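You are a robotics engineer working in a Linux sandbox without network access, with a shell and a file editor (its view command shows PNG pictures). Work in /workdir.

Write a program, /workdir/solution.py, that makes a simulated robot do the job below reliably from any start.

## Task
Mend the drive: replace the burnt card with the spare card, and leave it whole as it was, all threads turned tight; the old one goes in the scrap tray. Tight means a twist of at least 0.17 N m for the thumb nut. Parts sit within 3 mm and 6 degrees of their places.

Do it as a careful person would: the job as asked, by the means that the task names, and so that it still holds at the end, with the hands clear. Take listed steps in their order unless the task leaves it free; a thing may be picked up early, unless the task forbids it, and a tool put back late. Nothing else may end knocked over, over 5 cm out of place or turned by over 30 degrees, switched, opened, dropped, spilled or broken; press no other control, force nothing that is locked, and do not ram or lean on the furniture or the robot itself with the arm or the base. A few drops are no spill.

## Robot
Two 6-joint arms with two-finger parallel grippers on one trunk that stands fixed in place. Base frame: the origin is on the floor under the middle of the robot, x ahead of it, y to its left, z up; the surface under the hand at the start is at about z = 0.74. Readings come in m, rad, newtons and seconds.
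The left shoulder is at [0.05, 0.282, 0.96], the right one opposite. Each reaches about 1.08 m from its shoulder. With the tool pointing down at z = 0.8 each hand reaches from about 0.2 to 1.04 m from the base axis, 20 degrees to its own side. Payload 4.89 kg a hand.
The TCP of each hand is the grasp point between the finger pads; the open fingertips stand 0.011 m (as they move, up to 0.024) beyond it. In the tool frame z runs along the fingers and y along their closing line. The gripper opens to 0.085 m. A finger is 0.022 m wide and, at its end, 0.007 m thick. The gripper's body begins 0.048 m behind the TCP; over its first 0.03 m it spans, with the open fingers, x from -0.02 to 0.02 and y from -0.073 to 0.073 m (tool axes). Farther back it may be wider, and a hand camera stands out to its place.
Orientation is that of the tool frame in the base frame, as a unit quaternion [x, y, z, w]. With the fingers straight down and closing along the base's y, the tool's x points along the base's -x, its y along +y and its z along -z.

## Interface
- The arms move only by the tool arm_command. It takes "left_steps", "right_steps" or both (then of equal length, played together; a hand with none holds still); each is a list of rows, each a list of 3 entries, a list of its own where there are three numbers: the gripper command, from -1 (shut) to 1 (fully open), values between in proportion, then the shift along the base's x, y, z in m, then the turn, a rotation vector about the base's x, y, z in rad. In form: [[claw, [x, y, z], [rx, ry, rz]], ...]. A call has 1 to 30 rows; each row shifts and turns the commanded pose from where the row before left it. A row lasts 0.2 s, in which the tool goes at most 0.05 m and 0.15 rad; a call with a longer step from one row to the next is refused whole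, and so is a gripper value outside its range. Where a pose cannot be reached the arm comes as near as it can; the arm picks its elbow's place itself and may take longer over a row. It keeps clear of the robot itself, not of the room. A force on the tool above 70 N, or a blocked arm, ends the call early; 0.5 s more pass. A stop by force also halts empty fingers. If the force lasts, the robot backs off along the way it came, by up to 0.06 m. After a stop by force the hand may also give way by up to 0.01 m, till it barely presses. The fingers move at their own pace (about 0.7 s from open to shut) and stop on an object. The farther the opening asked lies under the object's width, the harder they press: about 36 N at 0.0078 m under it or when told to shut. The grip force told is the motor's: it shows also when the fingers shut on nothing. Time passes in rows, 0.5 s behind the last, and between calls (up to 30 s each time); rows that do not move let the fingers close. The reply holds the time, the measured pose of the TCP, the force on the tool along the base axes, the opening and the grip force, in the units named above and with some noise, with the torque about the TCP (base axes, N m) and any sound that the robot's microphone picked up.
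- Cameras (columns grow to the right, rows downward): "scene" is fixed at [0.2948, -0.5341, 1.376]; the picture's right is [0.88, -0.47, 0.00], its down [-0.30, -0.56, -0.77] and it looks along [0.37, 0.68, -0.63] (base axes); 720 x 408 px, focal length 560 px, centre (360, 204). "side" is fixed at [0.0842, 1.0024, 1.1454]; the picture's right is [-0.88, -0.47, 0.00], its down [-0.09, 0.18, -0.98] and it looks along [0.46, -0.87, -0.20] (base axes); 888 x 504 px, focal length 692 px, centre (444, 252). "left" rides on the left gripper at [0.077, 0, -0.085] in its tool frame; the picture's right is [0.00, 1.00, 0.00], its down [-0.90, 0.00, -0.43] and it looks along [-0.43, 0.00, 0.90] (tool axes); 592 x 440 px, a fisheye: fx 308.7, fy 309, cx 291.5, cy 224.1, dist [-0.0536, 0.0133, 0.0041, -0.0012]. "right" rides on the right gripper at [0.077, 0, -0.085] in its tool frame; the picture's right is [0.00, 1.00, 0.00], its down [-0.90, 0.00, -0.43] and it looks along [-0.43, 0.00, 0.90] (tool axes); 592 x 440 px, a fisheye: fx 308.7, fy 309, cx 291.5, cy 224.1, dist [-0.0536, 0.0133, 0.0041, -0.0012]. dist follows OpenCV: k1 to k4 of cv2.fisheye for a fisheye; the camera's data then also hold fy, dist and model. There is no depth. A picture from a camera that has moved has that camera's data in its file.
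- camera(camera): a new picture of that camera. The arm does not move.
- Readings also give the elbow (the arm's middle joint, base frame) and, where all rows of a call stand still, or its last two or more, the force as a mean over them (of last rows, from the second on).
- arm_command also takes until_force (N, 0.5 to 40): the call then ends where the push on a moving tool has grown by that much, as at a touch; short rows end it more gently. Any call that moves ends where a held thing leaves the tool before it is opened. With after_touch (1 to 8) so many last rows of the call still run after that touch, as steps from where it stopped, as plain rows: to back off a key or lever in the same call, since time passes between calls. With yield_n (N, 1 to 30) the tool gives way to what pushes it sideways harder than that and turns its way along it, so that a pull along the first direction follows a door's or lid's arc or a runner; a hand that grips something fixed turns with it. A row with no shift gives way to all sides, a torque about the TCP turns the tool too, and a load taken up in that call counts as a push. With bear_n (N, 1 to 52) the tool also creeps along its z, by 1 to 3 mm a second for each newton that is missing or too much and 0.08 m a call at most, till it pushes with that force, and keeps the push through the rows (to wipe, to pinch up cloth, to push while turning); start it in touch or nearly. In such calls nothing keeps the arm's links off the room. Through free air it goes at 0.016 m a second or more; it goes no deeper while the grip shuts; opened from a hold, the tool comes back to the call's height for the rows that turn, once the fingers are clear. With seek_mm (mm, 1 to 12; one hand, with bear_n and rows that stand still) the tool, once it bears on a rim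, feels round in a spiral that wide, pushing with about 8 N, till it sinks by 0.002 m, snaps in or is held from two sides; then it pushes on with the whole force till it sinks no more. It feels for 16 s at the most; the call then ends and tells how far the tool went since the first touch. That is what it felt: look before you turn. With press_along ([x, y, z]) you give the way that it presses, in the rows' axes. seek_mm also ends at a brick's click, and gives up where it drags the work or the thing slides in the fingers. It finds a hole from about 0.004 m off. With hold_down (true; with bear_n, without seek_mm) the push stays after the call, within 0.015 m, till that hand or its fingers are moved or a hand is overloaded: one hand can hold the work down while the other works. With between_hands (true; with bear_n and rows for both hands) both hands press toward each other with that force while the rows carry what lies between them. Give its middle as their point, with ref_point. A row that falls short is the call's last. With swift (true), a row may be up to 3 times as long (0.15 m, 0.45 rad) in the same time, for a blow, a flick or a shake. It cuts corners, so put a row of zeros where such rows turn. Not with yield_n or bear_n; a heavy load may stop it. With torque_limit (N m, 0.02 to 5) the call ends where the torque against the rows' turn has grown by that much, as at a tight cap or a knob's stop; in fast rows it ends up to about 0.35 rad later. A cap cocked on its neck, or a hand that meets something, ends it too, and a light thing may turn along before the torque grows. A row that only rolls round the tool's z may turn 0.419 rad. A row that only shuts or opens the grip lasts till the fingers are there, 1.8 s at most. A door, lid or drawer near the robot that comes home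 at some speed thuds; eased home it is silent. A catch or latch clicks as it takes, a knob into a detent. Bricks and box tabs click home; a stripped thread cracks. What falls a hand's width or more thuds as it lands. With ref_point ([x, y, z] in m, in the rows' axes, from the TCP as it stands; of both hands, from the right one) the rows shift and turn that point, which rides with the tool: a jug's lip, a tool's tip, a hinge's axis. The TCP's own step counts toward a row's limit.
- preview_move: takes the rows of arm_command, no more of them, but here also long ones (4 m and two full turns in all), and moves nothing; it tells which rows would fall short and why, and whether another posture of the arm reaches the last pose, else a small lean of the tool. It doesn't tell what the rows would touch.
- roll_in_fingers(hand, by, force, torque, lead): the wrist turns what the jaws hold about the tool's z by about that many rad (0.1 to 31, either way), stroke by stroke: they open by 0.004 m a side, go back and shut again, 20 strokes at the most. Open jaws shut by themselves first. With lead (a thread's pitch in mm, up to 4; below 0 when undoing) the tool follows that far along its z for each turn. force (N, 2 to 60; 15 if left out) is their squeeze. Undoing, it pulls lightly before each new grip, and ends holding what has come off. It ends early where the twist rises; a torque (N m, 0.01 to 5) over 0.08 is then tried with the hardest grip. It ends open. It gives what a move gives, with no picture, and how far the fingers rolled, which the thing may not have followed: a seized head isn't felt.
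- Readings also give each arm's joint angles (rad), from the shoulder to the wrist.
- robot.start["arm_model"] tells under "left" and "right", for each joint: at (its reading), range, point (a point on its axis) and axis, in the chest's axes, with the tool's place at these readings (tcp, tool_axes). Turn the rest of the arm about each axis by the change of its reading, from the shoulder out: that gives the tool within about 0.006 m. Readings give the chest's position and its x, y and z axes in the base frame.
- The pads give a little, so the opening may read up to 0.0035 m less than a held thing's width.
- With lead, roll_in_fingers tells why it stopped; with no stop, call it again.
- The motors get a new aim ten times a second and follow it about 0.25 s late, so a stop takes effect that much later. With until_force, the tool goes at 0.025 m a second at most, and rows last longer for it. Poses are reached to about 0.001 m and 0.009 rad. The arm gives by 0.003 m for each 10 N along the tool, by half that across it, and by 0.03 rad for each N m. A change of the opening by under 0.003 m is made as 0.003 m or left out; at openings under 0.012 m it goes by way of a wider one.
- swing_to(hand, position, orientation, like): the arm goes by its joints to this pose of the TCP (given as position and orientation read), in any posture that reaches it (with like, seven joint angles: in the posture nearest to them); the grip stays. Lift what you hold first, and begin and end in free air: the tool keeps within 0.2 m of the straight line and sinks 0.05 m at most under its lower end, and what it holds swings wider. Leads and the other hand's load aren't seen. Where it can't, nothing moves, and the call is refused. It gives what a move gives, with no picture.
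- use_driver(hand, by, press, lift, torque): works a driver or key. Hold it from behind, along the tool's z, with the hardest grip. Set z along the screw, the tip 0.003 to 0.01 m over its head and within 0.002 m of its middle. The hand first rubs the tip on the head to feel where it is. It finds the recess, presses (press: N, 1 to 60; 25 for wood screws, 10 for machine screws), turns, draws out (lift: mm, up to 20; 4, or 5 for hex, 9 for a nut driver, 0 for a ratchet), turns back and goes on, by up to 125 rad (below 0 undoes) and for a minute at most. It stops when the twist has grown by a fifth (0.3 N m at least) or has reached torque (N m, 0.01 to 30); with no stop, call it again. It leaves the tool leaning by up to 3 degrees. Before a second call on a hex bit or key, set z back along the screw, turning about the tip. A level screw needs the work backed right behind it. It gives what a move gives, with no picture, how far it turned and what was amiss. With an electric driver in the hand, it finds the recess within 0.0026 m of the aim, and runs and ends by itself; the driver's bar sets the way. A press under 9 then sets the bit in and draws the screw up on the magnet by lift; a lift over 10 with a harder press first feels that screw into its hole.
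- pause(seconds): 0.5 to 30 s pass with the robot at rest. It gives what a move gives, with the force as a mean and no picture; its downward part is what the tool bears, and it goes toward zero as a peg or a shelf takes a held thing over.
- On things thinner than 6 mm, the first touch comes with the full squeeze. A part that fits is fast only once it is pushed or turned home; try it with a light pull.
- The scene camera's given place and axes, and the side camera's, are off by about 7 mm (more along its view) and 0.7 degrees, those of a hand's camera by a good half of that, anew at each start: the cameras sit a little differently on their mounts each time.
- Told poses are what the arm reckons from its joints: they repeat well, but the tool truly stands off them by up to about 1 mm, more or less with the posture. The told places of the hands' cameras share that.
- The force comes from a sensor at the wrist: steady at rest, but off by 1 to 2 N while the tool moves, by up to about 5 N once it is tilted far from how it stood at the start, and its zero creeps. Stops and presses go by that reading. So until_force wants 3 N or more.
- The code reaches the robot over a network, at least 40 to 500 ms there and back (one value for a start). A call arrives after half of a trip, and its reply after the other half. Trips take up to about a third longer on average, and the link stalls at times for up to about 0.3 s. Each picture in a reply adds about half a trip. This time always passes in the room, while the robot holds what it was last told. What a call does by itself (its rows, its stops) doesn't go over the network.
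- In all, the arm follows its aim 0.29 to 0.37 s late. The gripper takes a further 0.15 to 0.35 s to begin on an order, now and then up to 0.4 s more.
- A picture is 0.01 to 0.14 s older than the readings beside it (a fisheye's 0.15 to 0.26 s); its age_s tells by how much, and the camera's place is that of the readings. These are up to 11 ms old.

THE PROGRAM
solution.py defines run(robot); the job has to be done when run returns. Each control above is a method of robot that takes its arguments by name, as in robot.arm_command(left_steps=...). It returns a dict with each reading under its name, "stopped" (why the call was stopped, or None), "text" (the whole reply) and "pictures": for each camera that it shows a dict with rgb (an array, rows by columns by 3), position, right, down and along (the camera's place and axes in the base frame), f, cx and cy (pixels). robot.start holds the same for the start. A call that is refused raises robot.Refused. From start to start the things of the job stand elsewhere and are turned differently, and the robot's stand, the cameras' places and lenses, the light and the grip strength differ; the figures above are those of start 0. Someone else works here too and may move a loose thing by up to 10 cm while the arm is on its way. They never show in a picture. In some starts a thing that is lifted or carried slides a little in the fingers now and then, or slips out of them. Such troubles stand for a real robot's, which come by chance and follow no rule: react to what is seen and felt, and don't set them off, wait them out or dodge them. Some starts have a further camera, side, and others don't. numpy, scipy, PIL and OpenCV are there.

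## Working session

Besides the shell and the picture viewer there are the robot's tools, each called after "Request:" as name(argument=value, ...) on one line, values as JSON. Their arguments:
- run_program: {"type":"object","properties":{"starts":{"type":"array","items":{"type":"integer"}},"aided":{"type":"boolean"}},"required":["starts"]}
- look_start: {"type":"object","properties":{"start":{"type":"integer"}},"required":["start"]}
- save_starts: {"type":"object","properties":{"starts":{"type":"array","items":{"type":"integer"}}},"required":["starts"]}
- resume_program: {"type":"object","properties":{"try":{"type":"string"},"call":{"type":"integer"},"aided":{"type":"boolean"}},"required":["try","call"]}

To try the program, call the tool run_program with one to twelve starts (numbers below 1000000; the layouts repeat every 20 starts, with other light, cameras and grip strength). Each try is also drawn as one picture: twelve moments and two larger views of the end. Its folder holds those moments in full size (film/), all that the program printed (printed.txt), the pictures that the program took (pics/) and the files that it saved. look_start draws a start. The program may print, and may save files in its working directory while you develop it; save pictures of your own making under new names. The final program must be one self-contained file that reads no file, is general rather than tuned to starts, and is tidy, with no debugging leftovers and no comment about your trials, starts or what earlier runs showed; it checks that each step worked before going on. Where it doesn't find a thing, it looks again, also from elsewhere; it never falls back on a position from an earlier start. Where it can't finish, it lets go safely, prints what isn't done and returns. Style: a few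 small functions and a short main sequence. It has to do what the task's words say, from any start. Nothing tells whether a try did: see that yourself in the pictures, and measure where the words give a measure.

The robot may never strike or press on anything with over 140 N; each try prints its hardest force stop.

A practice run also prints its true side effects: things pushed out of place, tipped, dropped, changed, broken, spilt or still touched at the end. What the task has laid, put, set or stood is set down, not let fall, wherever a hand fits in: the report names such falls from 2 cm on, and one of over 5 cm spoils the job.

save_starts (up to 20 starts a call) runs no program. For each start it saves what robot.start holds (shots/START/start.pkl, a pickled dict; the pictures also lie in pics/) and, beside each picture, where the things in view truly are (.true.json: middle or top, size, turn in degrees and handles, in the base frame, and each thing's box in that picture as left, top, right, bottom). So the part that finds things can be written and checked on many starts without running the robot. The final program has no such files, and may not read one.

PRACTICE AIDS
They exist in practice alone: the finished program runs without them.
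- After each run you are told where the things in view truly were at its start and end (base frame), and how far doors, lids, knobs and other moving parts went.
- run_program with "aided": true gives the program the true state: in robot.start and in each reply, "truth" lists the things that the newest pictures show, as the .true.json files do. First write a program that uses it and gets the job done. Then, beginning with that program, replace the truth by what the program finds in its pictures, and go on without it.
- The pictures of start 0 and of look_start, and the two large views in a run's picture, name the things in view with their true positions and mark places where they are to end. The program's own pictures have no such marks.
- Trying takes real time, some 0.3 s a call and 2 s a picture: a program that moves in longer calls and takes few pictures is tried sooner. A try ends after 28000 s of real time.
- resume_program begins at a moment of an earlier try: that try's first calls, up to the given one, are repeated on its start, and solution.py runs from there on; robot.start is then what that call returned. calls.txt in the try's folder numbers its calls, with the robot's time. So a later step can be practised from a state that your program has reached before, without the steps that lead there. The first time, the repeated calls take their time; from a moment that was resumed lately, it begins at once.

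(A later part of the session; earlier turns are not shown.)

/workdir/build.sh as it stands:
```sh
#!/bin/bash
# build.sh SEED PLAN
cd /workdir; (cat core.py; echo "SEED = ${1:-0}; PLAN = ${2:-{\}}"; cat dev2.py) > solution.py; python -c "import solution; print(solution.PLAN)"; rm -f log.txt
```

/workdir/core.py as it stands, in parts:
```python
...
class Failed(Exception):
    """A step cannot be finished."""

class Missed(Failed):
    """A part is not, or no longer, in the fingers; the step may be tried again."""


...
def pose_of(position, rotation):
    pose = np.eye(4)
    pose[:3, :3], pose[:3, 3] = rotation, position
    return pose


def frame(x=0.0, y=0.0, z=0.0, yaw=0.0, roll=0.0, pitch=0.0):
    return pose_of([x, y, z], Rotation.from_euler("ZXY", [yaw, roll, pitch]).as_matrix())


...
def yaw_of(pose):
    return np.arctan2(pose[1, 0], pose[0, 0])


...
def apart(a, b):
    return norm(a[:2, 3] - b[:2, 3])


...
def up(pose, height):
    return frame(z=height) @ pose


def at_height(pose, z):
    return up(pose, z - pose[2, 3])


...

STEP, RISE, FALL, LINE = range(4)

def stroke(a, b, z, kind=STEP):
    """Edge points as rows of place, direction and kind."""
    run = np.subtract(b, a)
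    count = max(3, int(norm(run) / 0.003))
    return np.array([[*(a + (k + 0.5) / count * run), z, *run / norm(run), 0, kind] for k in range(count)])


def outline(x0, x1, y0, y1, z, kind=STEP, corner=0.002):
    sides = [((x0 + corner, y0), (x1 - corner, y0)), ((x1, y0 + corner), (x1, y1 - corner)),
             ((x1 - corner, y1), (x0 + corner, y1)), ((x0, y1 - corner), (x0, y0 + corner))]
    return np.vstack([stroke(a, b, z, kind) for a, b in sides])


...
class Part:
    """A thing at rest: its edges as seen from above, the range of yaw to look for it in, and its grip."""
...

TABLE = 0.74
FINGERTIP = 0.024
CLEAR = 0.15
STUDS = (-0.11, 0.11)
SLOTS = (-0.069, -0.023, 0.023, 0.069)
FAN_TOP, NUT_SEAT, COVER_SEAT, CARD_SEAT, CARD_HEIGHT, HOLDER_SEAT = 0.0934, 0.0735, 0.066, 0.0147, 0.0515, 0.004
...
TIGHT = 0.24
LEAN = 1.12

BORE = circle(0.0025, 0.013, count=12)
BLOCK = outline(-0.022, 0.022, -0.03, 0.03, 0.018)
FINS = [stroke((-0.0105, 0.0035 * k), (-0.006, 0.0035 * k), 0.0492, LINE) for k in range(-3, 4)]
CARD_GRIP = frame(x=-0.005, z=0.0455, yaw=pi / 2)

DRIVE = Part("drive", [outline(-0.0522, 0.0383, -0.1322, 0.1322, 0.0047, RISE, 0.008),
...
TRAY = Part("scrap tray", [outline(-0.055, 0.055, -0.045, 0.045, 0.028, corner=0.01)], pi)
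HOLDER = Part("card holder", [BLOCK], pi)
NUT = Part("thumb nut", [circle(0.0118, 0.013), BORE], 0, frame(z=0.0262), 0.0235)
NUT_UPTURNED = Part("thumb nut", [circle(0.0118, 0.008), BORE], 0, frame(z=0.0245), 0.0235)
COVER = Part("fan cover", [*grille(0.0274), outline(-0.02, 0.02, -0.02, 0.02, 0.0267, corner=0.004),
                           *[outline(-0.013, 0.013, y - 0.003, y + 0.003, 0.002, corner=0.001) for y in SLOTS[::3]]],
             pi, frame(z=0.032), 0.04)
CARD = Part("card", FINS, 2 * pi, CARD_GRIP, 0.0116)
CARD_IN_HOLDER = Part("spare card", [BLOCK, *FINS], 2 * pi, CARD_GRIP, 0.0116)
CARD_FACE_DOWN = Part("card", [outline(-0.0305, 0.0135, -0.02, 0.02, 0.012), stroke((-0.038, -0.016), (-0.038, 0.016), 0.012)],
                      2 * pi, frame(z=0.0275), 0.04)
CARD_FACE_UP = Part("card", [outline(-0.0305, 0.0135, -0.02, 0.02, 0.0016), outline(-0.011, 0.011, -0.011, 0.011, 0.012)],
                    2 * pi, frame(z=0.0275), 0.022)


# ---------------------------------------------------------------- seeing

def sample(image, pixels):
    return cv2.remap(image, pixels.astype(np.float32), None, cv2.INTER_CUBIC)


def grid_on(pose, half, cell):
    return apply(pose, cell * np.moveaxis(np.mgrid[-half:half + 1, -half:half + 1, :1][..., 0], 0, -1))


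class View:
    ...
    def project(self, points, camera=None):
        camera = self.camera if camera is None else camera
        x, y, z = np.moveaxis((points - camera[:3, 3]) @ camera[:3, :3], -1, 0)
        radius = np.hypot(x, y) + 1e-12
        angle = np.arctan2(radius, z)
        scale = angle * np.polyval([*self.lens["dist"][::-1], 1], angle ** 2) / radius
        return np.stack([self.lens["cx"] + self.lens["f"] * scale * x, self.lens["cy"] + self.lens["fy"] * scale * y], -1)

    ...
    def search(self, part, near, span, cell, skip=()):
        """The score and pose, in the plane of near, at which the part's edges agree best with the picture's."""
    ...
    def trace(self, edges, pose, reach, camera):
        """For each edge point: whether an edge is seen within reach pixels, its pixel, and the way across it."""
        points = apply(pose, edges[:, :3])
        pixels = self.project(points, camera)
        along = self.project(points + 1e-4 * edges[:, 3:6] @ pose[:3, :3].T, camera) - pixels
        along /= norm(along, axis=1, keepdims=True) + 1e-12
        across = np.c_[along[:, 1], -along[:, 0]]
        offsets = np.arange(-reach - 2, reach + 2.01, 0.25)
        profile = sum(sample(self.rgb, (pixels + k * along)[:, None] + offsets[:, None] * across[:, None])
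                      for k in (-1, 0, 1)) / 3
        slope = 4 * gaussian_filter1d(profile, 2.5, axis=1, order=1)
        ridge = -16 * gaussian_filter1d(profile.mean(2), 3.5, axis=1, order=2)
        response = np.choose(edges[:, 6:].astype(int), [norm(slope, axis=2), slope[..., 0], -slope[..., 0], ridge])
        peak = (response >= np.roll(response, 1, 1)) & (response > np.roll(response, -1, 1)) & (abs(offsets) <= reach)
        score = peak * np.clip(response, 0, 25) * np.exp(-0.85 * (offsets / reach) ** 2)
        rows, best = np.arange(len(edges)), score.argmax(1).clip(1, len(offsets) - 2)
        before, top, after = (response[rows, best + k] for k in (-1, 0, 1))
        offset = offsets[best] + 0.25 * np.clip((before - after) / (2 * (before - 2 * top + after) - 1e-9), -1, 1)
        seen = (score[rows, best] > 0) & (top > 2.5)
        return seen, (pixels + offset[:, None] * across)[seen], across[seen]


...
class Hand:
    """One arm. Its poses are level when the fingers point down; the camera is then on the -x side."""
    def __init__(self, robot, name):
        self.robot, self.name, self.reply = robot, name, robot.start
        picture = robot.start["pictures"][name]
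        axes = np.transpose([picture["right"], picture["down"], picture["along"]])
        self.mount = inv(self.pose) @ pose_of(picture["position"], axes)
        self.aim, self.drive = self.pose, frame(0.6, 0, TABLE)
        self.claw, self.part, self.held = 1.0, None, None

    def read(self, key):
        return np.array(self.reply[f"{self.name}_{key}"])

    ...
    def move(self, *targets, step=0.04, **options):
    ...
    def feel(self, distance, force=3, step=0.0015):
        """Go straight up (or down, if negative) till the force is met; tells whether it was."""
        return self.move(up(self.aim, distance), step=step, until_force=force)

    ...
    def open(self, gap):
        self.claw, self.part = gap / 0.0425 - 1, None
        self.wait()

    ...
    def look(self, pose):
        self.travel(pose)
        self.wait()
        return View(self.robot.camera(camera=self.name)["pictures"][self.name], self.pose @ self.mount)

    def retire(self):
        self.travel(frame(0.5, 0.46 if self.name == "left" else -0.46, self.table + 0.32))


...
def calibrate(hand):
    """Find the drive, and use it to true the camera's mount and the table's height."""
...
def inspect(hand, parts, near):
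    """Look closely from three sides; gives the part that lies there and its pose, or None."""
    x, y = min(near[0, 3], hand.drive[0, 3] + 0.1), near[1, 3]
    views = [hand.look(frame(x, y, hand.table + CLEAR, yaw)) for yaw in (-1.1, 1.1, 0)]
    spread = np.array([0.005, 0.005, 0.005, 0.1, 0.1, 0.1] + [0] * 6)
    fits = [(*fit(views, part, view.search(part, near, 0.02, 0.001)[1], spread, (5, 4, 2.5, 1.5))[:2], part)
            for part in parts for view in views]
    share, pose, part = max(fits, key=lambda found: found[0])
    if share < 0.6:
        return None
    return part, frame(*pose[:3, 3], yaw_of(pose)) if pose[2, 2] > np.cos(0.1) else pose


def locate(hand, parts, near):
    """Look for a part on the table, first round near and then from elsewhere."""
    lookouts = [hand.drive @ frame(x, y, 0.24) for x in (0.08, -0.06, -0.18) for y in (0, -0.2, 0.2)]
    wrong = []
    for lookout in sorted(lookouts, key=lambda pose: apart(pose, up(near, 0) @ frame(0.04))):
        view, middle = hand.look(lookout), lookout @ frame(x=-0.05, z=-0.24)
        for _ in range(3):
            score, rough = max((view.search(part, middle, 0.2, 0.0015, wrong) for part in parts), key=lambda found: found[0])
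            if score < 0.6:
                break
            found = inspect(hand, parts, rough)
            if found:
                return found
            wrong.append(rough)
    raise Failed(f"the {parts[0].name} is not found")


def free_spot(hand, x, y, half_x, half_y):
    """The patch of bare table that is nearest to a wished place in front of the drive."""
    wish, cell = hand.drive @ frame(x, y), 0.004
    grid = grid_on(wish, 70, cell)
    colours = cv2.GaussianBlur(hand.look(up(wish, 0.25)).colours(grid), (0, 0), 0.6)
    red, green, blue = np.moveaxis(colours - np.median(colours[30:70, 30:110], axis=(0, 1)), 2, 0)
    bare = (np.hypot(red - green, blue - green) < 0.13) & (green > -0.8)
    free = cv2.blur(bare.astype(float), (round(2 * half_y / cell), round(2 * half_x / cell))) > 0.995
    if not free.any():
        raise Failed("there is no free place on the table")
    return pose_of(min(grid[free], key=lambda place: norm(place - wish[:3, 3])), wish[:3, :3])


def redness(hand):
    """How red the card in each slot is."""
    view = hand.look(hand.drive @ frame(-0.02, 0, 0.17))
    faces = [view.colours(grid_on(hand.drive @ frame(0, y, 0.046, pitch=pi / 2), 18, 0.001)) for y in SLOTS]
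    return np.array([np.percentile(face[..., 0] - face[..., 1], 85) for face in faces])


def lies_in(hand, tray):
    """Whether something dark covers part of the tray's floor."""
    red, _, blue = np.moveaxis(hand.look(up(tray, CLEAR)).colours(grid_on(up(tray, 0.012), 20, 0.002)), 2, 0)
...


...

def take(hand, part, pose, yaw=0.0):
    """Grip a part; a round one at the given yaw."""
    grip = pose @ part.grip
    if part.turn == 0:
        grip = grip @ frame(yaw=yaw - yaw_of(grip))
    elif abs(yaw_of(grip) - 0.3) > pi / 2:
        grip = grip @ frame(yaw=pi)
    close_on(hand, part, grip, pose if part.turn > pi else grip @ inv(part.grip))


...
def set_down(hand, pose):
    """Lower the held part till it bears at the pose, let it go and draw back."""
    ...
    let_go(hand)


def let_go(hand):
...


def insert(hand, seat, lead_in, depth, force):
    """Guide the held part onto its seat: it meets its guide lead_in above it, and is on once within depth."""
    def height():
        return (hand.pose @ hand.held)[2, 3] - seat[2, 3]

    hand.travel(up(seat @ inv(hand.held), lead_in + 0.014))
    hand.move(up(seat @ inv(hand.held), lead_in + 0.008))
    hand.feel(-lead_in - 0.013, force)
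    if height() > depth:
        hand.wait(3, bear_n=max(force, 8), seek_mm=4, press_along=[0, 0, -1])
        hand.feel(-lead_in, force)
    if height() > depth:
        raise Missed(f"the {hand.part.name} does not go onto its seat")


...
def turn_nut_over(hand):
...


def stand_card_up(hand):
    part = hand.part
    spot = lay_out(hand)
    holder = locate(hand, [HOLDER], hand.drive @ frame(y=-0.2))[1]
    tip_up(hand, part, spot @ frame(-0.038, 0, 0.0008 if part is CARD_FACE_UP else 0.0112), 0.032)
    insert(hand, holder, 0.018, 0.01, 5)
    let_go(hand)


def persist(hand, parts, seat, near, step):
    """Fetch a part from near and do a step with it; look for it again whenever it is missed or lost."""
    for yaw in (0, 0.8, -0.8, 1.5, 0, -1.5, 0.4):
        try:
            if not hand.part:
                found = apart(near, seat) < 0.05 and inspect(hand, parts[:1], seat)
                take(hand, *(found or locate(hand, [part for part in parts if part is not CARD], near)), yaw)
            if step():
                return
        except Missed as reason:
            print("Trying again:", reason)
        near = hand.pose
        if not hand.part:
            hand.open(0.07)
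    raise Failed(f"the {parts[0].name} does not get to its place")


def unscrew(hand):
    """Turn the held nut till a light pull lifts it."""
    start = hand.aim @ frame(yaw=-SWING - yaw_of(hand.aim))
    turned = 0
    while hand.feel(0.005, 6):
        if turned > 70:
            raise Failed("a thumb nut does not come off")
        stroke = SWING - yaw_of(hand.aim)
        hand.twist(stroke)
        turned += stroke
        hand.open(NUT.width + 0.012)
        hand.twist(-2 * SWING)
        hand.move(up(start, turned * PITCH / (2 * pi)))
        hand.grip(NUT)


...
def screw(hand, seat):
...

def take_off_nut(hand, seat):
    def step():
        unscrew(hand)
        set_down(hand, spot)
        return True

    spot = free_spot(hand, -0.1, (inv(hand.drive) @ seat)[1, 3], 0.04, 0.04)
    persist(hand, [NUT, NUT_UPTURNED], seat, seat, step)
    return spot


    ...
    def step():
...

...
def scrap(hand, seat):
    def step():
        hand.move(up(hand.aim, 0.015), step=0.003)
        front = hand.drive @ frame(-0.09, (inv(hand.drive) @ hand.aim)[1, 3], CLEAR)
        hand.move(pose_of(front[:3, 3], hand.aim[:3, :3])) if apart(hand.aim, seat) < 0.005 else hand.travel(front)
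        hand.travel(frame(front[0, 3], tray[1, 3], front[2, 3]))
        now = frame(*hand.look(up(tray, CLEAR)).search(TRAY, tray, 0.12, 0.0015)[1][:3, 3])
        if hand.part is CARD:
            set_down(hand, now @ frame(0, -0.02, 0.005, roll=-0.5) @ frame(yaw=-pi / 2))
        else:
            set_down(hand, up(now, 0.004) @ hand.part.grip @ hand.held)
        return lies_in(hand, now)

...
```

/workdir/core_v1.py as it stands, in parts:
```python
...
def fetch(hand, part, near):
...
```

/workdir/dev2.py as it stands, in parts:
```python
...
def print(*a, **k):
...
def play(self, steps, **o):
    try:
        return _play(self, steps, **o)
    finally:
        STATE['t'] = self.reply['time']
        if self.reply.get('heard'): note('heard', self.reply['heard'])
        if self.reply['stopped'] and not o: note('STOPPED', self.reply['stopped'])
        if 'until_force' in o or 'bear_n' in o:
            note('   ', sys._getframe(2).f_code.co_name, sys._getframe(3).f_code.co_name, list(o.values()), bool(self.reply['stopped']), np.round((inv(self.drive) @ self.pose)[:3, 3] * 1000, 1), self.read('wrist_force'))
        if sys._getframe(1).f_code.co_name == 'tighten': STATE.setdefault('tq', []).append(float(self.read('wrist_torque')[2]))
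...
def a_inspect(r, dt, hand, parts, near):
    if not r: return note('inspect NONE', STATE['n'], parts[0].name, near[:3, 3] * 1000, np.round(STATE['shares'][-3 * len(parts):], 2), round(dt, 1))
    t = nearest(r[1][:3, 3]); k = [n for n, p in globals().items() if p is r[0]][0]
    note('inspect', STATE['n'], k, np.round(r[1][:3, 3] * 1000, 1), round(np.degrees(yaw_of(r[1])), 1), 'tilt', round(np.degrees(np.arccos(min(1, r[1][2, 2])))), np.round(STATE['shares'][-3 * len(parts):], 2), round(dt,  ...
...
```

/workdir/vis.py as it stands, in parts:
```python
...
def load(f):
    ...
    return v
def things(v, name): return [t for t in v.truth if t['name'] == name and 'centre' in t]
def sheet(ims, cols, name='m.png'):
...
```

```bash
cd /workdir && cat > u9.py <<'EOF'
from vis import *
ims = []
for f in ['runs/016_start0/%03d_l_inspect.pkl' % k for k in (30, 31, 32)]:
    v = load(f); t = things(v, 'burnt card')[0]
    pose = frame(0.5071, 0.027, 0.74, np.radians(-86.3)); g = grid_on(up(pose, 0.012), 200, 0.00025)
    im = sample(v.rgb, v.project(g)).clip(0, 255).astype(np.uint8)[..., ::-1].copy()
    for k in range(0, 401, 40): im[k, :12] = im[:12, k] = (0, 0, 255)
    ims.append(im)
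sheet(ims, 3)
EOF
python u9.py
```

```text
(no output)
```

View /workdir/m.png

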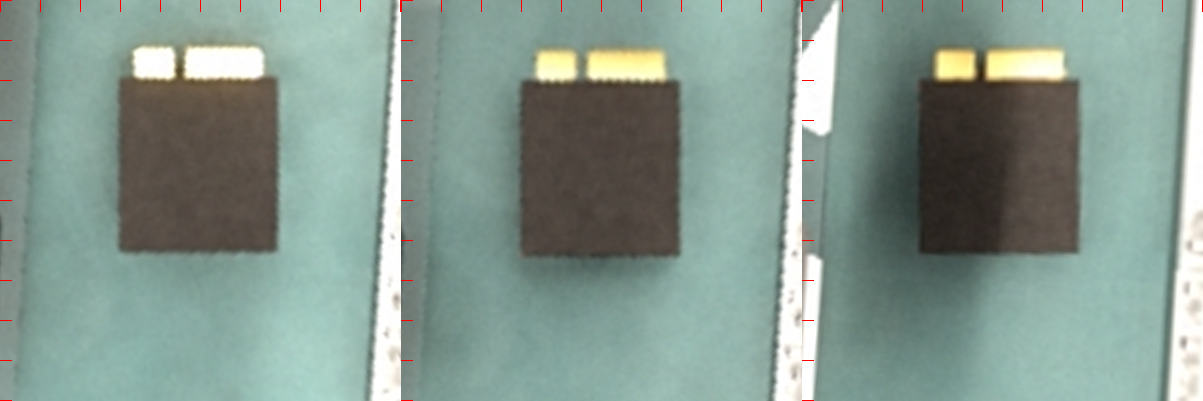

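```bash
cd /workdir && python - <<'EOF'
s = open('core.py').read()
def rep(a, b):
    global s
    assert s.count(a) == 1, (s.count(a), a)
    s = s.replace(a, b)
rep('''class Missed(Failed):
    """A part is not, or no longer, in the fingers; the step may be tried again."""''', '''class Again(Failed):
    """A step has to be begun again, as when its part was moved or has slipped out of the fingers."""''')
s = s.replace("Missed", "Again")
rep("STEP, RISE, FALL, LINE = range(4)", "STEP, RISE, FALL, RED, LINE = range(5)")
rep("[norm(slope, axis=2), slope[..., 0], -slope[..., 0], ridge])", "[norm(slope, axis=2), red, -red, red - green, ridge])")
rep("        ridge = -16", "        red, green = slope[..., 0], slope[..., 1]\n        ridge = -16")
a = s.index("CARD = Part("); b = s.index("# ---------------------------------------------------------------- seeing")
s = s[:a] + '''CARD = Part("card", FINS, 2 * pi, CARD_GRIP, 0.0116)
CARD_IN_HOLDER = Part("spare card", [BLOCK, *FINS, *FINS], 2 * pi, CARD_GRIP, 0.0116)
NUTS = [NUT, NUT_UPTURNED]
BURNT_LYING, SPARE_LYING = lying_card("burnt card", STEP), lying_card("spare card", RED)


''' + s[b:]
rep('''TABLE = 0.74
''', '''def lying_card(name, kind):
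    """A card on its heat sink, gripped by its edges, and one on its back, gripped by the heat sink."""
    def board(z, side):
        tabs = [outline(-0.038, -0.0305, *sorted([side * a, side * b]), z, corner=0.0005) for a, b in ((-0.0163, -0.0063), (-0.0038, 0.0163))]
        return [outline(-0.0305, 0.0135, -0.02, 0.02, z, kind), *tabs]

    fins = [stroke((-0.01, 0.0035 * k), (0.01, 0.0035 * k), 0.0116, LINE)[::2] for k in range(-3, 4)]
    return [Part(name, board(0.0116, 1), 2 * pi, frame(z=0.0275), 0.04),
            Part(name, board(0.0016, -1) + fins, 2 * pi, frame(z=0.0275), 0.022)]


TABLE = 0.74
''')
rep("for k in range(-3, 4)]\nCARD_GRIP", "for k in range(-3, 4)]\nFINS += [stroke((-0.004, -0.011), (-0.004, 0.011), 0.0492, LINE)]\nCARD_GRIP")
rep('''    return part, frame(*pose[:3, 3], yaw_of(pose)) if pose[2, 2] > np.cos(0.1) else pose''',
'''    if pose[2, 2] > np.cos(0.1):
        pose = frame(*pose[:3, 3], yaw_of(pose))
    return part, at_height(pose, near[2, 3]) if abs(pose[2, 3] - near[2, 3]) < 0.002 else pose''')
rep("apart(pose, up(near, 0) @ frame(0.04))", "apart(pose, frame(x=0.04) @ near)")
rep("self.claw, self.part, self.held = 1.0, None, None", "self.claw, self.part, self.held, self.attempt = 1.0, None, None, 0")
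rep("    hand.feel(-lead_in - 0.013, force)\n", "    hand.feel(-lead_in - 0.018, force)\n")
rep("        hand.feel(-lead_in, force)\n", "        hand.feel(-lead_in - 0.01, force)\n")
a = s.index("def persist("); b = s.index("def unscrew(")
s = s[:a] + s[b:]
rep('''def take(hand, part, pose, yaw=0.0):
    """Grip a part; a round one at the given yaw."""
    grip = pose @ part.grip
    if part.turn == 0:
        grip = grip @ frame(yaw=yaw - yaw_of(grip))''', '''def fetch(hand, parts, seat, spot):
    """Take a part from its spot or, once it has been missed or lost, from wherever it now is."""
    near = hand.pose if hand.attempt else spot
    if not hand.part:
        hand.open(0.07)
        take(hand, *(apart(near, seat) < 0.05 and inspect(hand, parts[:1], seat) or locate(hand, parts, near)))
    return hand.part


def take(hand, part, pose):
    """Grip a part; a round one from another side at each attempt."""
    grip = pose @ part.grip
    if part.turn == 0:
        grip = grip @ frame(yaw=GRIP_YAWS[hand.attempt] - yaw_of(grip))''')
rep("LEAN = 1.12\n", "LEAN = 1.12\nGRIP_YAWS = (0, 0, 0.8, -0.8, 1.5, -1.5, 0.4, -0.4)\n")
rep("0.0008 if part is CARD_FACE_UP else 0.0112)", "0.0108 if part is SPARE_LYING[0] else 0.0008)")
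rep("    holder = locate(hand, [HOLDER], hand.drive @ frame(y=-0.2))[1]\n", "    holder = find_holder(hand)\n")
rep('''def free_spot(''', '''def find_holder(hand):
    return at_height(locate(hand, [HOLDER], hand.drive @ frame(y=-0.2))[1], hand.table + HOLDER_SEAT)


def free_spot(''')
a = s.index("def take_off_nut(")
s = s[:a] + '''def persistent(step):
    """Begin a step again, a few times, when it asks for that."""
    def repeat(hand, *places):
        for hand.attempt in range(len(GRIP_YAWS)):
            try:
                return step(hand, *places)
            except Again as reason:
                trouble = reason
        raise Failed(trouble)
    return repeat


@persistent
def take_off_nut(hand, seat, spot):
    fetch(hand, NUTS, seat, seat)
    unscrew(hand)
    set_down(hand, spot)


@persistent
def take_off_cover(hand, seat, spot):
    fetch(hand, [COVER], seat, seat)
    hand.move(up(hand.aim, 0.03), step=0.006)
    set_down(hand, spot)


def find_burnt_slot(hand):
    red = redness(hand)
    if red.min() > 0.6 * np.median(red):
        raise Failed("no burnt card is seen")
    return SLOTS[red.argmin()]


@persistent
def scrap_card(hand, slot, tray):
    seat, near = hand.drive @ frame(0, slot, CARD_SEAT), hand.pose
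    if not hand.attempt:
        take(hand, CARD, seat)
    elif not hand.part:
        hand.open(0.07)
        if apart(near, tray) < 0.1 and lies_in(hand, tray):
            return
        take(hand, *(apart(near, seat) < 0.05 and inspect(hand, [CARD], seat) or locate(hand, BURNT_LYING, near)))
    hand.move(up(hand.aim, 0.015), step=0.003)
    front = hand.drive @ frame(-0.09, slot, CLEAR)
    if apart(hand.aim, seat) < 0.01:
        hand.move(pose_of(front[:3, 3], hand.aim[:3, :3]), frame(front[0, 3], tray[1, 3], front[2, 3]))
    tray[:3, 3] = hand.look(up(tray, CLEAR)).search(TRAY, tray, 0.12, 0.0015)[1][:3, 3]
    if hand.part is CARD:
        set_down(hand, tray @ frame(0, -0.02, 0.005, roll=-0.5) @ inv(CARD.grip[:]) @ CARD.grip @ frame(yaw=-pi / 2))
    else:
        set_down(hand, up(tray, 0.004) @ hand.part.grip @ hand.held)
    if not lies_in(hand, tray):
        raise Again("the burnt card is not in the tray")


@persistent
def plug_spare(hand, slot):
    seat, near = hand.drive @ frame(0, slot, CARD_SEAT), hand.pose
    if not hand.part:
        hand.open(0.07)
        take(hand, *(apart(near, seat) < 0.05 and inspect(hand, [CARD], seat)
                     or inspect(hand, [CARD_IN_HOLDER], find_holder(hand)) or locate(hand, SPARE_LYING, near)))
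    if hand.part in SPARE_LYING:
        stand_card_up(hand)
        raise Again("the spare card had to be stood up")
    hand.move(up(hand.aim, 0.025), step=0.005)
    insert(hand, seat, 0.007, 0.0045, 14)
    let_go(hand)
    top = seat @ frame(z=CARD_HEIGHT + FINGERTIP, yaw=yaw_of(inv(seat) @ hand.aim))
    hand.open(0)
    hand.move(up(top, 0.01))
    if not hand.feel(-0.02, 12, 0.001) or abs(hand.pose[2, 3] - top[2, 3]) > 0.002:
        raise Again("the spare card is not home")


@persistent
def put_on_cover(hand, seat, spot):
    fetch(hand, [COVER], seat, spot)
    insert(hand, seat, 0.0205, 0.01, 6)
    let_go(hand)


@persistent
def put_on_nut(hand, seat, spot):
    if fetch(hand, NUTS, seat, spot) is NUT_UPTURNED:
        turn_nut_over(hand)
        raise Again("a thumb nut had to be turned over")
    unscrew(hand)
    insert(hand, seat, 0.0175, 0.012, 6)
    screw(hand, seat)


def mend(left, right):
    for hand, other in ((left, right), (right, left)):
        other.retire()
        calibrate(hand)
    nuts = []
    for y in STUDS:
        nuts.append((right.drive @ frame(0, y, NUT_SEAT), free_spot(right, -0.1, y, 0.04, 0.04)))
        take_off_nut(right, *nuts[-1])
    cover = right.drive @ frame(z=COVER_SEAT), free_spot(right, -0.17, 0, 0.04, 0.137)
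    take_off_cover(right, *cover)
    right.retire()
    slot = find_burnt_slot(left)
    scrap_card(left, slot, frame(*locate(left, [TRAY], left.drive @ frame(y=0.2))[1][:3, 3]))
    left.retire()
    plug_spare(right, slot)
    put_on_cover(right, *cover)
    for nut in nuts:
        put_on_nut(right, *nut)
    right.retire()


def run(robot):
    left, right = Hand(robot, "left"), Hand(robot, "right")
    try:
        mend(left, right)
    except Failed as reason:
        print("Not done:", reason)
'''
rep(" @ inv(CARD.grip[:]) @ CARD.grip @ frame(yaw=-pi / 2))", " @ frame(yaw=-pi / 2))")
open('core.py', 'w').write(s)
d = open('dev2.py').read()
d = d.replace("Missed", "Again").replace("'scrap'", "'scrap_card'").replace("k = [n for n, p in globals().items() if p is r[0]][0]", "k = ([n for n, p in globals().items() if p is r[0]] + [r[0].name + str(r[0].width)])[0]")
d = d.replace("sys._getframe(2).f_code.co_name, sys._getframe(3).f_code.co_name, list", "[f.name for f in traceback.extract_stack() if f.name not in ('move', 'feel', 'wait', 'g', 'play')][-1], list")
open('dev2.py', 'w').write(d)
EOF
./build.sh
```

```text
{}
```

Request:
run_program(starts=[0,13,2,16,21,35], aided=true)

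```text
start 0: the program ran to its end; ended at 709 s after 362 calls; force stops 0; side effects: none; picture: runs/017_start0/film.png
truly, at the start (base frame, m): fan cover middle [0.609, 0.0, 0.82], turned -90.0 degrees; red card middle [0.604, 0.069, 0.78], turned -90.0 degrees; red card middle [0.604, 0.023, 0.78], turned -90.0 degrees; red card middle [0.604, -0.023, 0.78], turned -90.0 degrees; spare card middle [0.689, -0.154, 0.77], turned -103.0 degrees; thumb nut middle [0.609, 0.11, 0.82], turned -90.0 degrees; thumb nut middle [0.609, -0.11, 0.82], turned -90.0 degrees; burnt card middle [0.604, -0.069, 0.78], turned -90.0 degrees; scrap tray top [0.695, 0.143, 0.744], turned 94.0 degrees; scrap tray middle [0.695, 0.143, 0.754], turned 94.0 degrees; card holder middle [0.694, -0.155, 0.751], turned -103.0 degrees; leaflet middle [0.925, 0.055, 0.873], turned -88.0 degrees
truly, at the end (base frame, m): fan cover middle [0.437, 0.0, 0.753], turned -90.0 degrees; red card middle [0.604, 0.069, 0.78], turned -90.0 degrees; red card middle [0.604, 0.023, 0.78], turned -90.0 degrees; red card middle [0.604, -0.023, 0.78], turned -90.0 degrees; spare card middle [0.604, -0.069, 0.78], turned -90.0 degrees; thumb nut middle [0.508, 0.11, 0.746], turned -147.0 degrees; thumb nut middle [0.508, -0.11, 0.746], turned -149.0 degrees; burnt card middle [0.706, 0.143, 0.75], turned -90.0 degrees; scrap tray top [0.695, 0.143, 0.744], turned 94.0 degrees; card holder middle [0.694, -0.155, 0.751], turned -103.0 degrees; leaflet middle [0.925, 0.055, 0.873], turned -88.0 degrees; scrap tray middle [0.695, 0.143, 0.754], turned 94.0 degrees
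Not done: Failed('the fan cover is not found') 709 ['MISSED 462 the card slipped out of the fingers', 'MISSED 507 the fingers did not close on the burnt card']

start 13: the program ran to its end; ended at 652 s after 327 calls; force stops 0; side effects: none; picture: runs/017_start13/film.png
truly, at the start (base frame, m): fan cover middle [0.609, 0.05, 0.82], turned -90.0 degrees; red card middle [0.604, 0.119, 0.78], turned -90.0 degrees; red card middle [0.604, 0.073, 0.78], turned -90.0 degrees; red card middle [0.604, 0.027, 0.78], turned -90.0 degrees; spare card middle [0.575, -0.145, 0.77], turned -72.0 degrees; thumb nut middle [0.609, 0.16, 0.82], turned -90.0 degrees; thumb nut middle [0.609, -0.06, 0.82], turned -90.0 degrees; burnt card middle [0.604, -0.019, 0.78], turned -90.0 degrees; scrap tray top [0.706, -0.016, 0.744], turned 177.0 degrees; card holder middle [0.581, -0.144, 0.751], turned -72.0 degrees; scrap tray middle [0.706, -0.016, 0.754], turned 177.0 degrees
truly, at the end (base frame, m): fan cover middle [0.439, 0.05, 0.753], turned -90.0 degrees; red card middle [0.604, 0.119, 0.78], turned -90.0 degrees; red card middle [0.604, 0.073, 0.78], turned -90.0 degrees; red card middle [0.604, 0.027, 0.78], turned -90.0 degrees; spare card middle [0.604, -0.019, 0.78], turned -90.0 degrees; thumb nut middle [0.51, 0.16, 0.746], turned -149.0 degrees; thumb nut middle [0.508, -0.06, 0.746], turned -148.0 degrees; burnt card middle [0.701, -0.014, 0.75], turned -180.0 degrees; scrap tray top [0.706, -0.017, 0.744], turned 177.0 degrees; scrap tray middle [0.706, -0.017, 0.754], turned 177.0 degrees; leaflet middle [0.895, -0.036, 0.873], turned -94.0 degrees; card holder middle [0.581, -0.144, 0.751], turned -72.0 degrees
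Not done: Failed('the right arm does not get to its place') 652 []

start 2: the program ran to its end; ended at 649 s after 354 calls; force stops 0; side effects: none; picture: runs/017_start2/film.png
truly, at the start (base frame, m): fan cover middle [0.709, 0.0, 0.82], turned -90.0 degrees; red card middle [0.704, 0.069, 0.78], turned -90.0 degrees; red card middle [0.704, 0.023, 0.78], turned -90.0 degrees; red card middle [0.704, -0.023, 0.78], turned -90.0 degrees; spare card middle [0.605, -0.144, 0.77], turned -91.0 degrees; thumb nut middle [0.709, 0.11, 0.82], turned -90.0 degrees; thumb nut middle [0.709, -0.11, 0.82], turned -90.0 degrees; burnt card middle [0.704, -0.069, 0.78], turned -90.0 degrees; scrap tray top [0.694, 0.23, 0.744], turned -90.0 degrees; card holder middle [0.61, -0.144, 0.751], turned -91.0 degrees; scrap tray middle [0.694, 0.23, 0.754], turned -90.0 degrees; leaflet middle [0.888, -0.046, 0.873], turned -89.0 degrees
truly, at the end (base frame, m): fan cover middle [0.539, 0.0, 0.753], turned -90.0 degrees; red card middle [0.704, 0.069, 0.78], turned -90.0 degrees; red card middle [0.704, 0.023, 0.78], turned -90.0 degrees; red card middle [0.704, -0.023, 0.78], turned -90.0 degrees; spare card middle [0.703, -0.069, 0.78], turned -90.0 degrees; thumb nut middle [0.606, 0.111, 0.746], turned -150.0 degrees; thumb nut middle [0.609, -0.07, 0.746], turned -148.0 degrees; burnt card middle [0.693, 0.238, 0.75], turned -179.0 degrees; scrap tray top [0.694, 0.23, 0.744], turned -90.0 degrees; leaflet middle [0.888, -0.046, 0.873], turned -89.0 degrees; scrap tray middle [0.694, 0.23, 0.754], turned -90.0 degrees; card holder middle [0.61, -0.144, 0.751], turned -91.0 degrees
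Not done: Failed('the right arm does not get to its place') 649 []

start 16: the program ran to its end; ended at 773 s after 344 calls; force stops 0; side effects: none; picture: runs/017_start16/film.png
truly, at the start (base frame, m): fan cover middle [0.609, -0.05, 0.82], turned -90.0 degrees; red card middle [0.604, 0.019, 0.78], turned -90.0 degrees; red card middle [0.604, -0.027, 0.78], turned -90.0 degrees; red card middle [0.604, -0.073, 0.78], turned -90.0 degrees; spare card middle [0.703, -0.127, 0.77], turned -97.0 degrees; thumb nut middle [0.609, 0.06, 0.82], turned -90.0 degrees; thumb nut middle [0.609, -0.16, 0.82], turned -90.0 degrees; burnt card middle [0.604, -0.119, 0.78], turned -90.0 degrees; scrap tray top [0.584, 0.148, 0.744], turned -170.0 degrees; scrap tray middle [0.584, 0.148, 0.754], turned -170.0 degrees; card holder middle [0.708, -0.128, 0.751], turned -97.0 degrees; leaflet middle [0.881, 0.059, 0.873], turned -95.0 degrees
truly, at the end (base frame, m): fan cover middle [0.439, -0.05, 0.753], turned -91.0 degrees; red card middle [0.604, 0.019, 0.78], turned -90.0 degrees; red card middle [0.604, -0.027, 0.78], turned -90.0 degrees; red card middle [0.604, -0.073, 0.78], turned -90.0 degrees; spare card middle [0.604, -0.118, 0.78], turned -90.0 degrees; thumb nut middle [0.508, 0.06, 0.746], turned -149.0 degrees; thumb nut middle [0.51, -0.16, 0.746], turned -146.0 degrees; burnt card middle [0.589, 0.149, 0.75], turned 90.0 degrees; scrap tray top [0.584, 0.148, 0.744], turned -170.0 degrees; scrap tray middle [0.584, 0.148, 0.754], turned -170.0 degrees; leaflet middle [0.881, 0.059, 0.873], turned -95.0 degrees; card holder middle [0.708, -0.128, 0.751], turned -97.0 degrees
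Not done: Failed('the fan cover is not found') 773 ['MISSED 542 the card slipped out of the fingers']

start 21: the program ran to its end; ended at 275 s after 152 calls; force stops 0; side effects: drive nut on the floor; picture: runs/017_start21/film.png
truly, at the start (base frame, m): fan cover middle [0.609, 0.1, 0.82], turned -90.0 degrees; red card middle [0.604, 0.169, 0.78], turned -90.0 degrees; red card middle [0.604, 0.123, 0.78], turned -90.0 degrees; red card middle [0.604, 0.077, 0.78], turned -90.0 degrees; spare card middle [0.492, -0.074, 0.77], turned -115.0 degrees; thumb nut middle [0.609, 0.21, 0.82], turned -90.0 degrees; thumb nut middle [0.609, -0.01, 0.82], turned -90.0 degrees; burnt card middle [0.604, 0.031, 0.78], turned -90.0 degrees; scrap tray top [0.651, 0.291, 0.744], turned -38.0 degrees; card holder middle [0.497, -0.076, 0.751], turned -115.0 degrees; scrap tray middle [0.651, 0.291, 0.754], turned -38.0 degrees
truly, at the end (base frame, m): fan cover middle [0.609, 0.1, 0.82], turned -90.0 degrees; red card middle [0.604, 0.169, 0.78], turned -90.0 degrees; red card middle [0.604, 0.123, 0.78], turned -90.0 degrees; red card middle [0.604, 0.077, 0.78], turned -90.0 degrees; spare card middle [0.492, -0.074, 0.77], turned -115.0 degrees; thumb nut middle [0.609, 0.21, 0.82], turned -90.0 degrees; thumb nut middle [-0.888, 0.077, 0.012], turned -165.0 degrees; burnt card middle [0.604, 0.031, 0.78], turned -90.0 degrees; scrap tray top [0.651, 0.291, 0.744], turned -38.0 degrees; scrap tray middle [0.651, 0.291, 0.754], turned -38.0 degrees; leaflet middle [0.942, 0.201, 0.873], turned -84.0 degrees; card holder middle [0.497, -0.076, 0.751], turned -115.0 degrees
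Not done: Failed('the right arm does not get to its place') 275 ['MISSED 231 the thumb nut slipped out of the fingers']

start 35: the program ran to its end; ended at 608 s after 328 calls; force stops 0; side effects: none; picture: runs/017_start35/film.png
truly, at the start (base frame, m): fan cover middle [0.609, -0.1, 0.82], turned -90.0 degrees; red card middle [0.604, -0.031, 0.78], turned -90.0 degrees; red card middle [0.604, -0.077, 0.78], turned -90.0 degrees; red card middle [0.604, -0.123, 0.78], turned -90.0 degrees; spare card middle [0.645, -0.332, 0.77], turned -127.0 degrees; thumb nut middle [0.609, 0.01, 0.82], turned -90.0 degrees; thumb nut middle [0.609, -0.21, 0.82], turned -90.0 degrees; burnt card middle [0.604, -0.169, 0.78], turned -90.0 degrees; scrap tray top [0.594, 0.13, 0.744], turned -90.0 degrees; card holder middle [0.649, -0.336, 0.751], turned -127.0 degrees; scrap tray middle [0.594, 0.13, 0.754], turned -90.0 degrees; leaflet middle [0.842, 0.007, 0.873], turned -87.0 degrees
truly, at the end (base frame, m): fan cover middle [0.439, -0.099, 0.753], turned -90.0 degrees; red card middle [0.604, -0.031, 0.78], turned -90.0 degrees; red card middle [0.604, -0.077, 0.78], turned -90.0 degrees; red card middle [0.604, -0.123, 0.78], turned -90.0 degrees; spare card middle [0.604, -0.169, 0.78], turned -90.0 degrees; thumb nut middle [0.51, 0.011, 0.746], turned -147.0 degrees; thumb nut middle [0.509, -0.209, 0.746], turned -147.0 degrees; burnt card middle [0.593, 0.135, 0.75], turned -178.0 degrees; scrap tray top [0.594, 0.13, 0.744], turned -90.0 degrees; card holder middle [0.649, -0.335, 0.751], turned -127.0 degrees; leaflet middle [0.842, 0.007, 0.873], turned -87.0 degrees
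Not done: Failed('the fan cover is not found') 608 []
```

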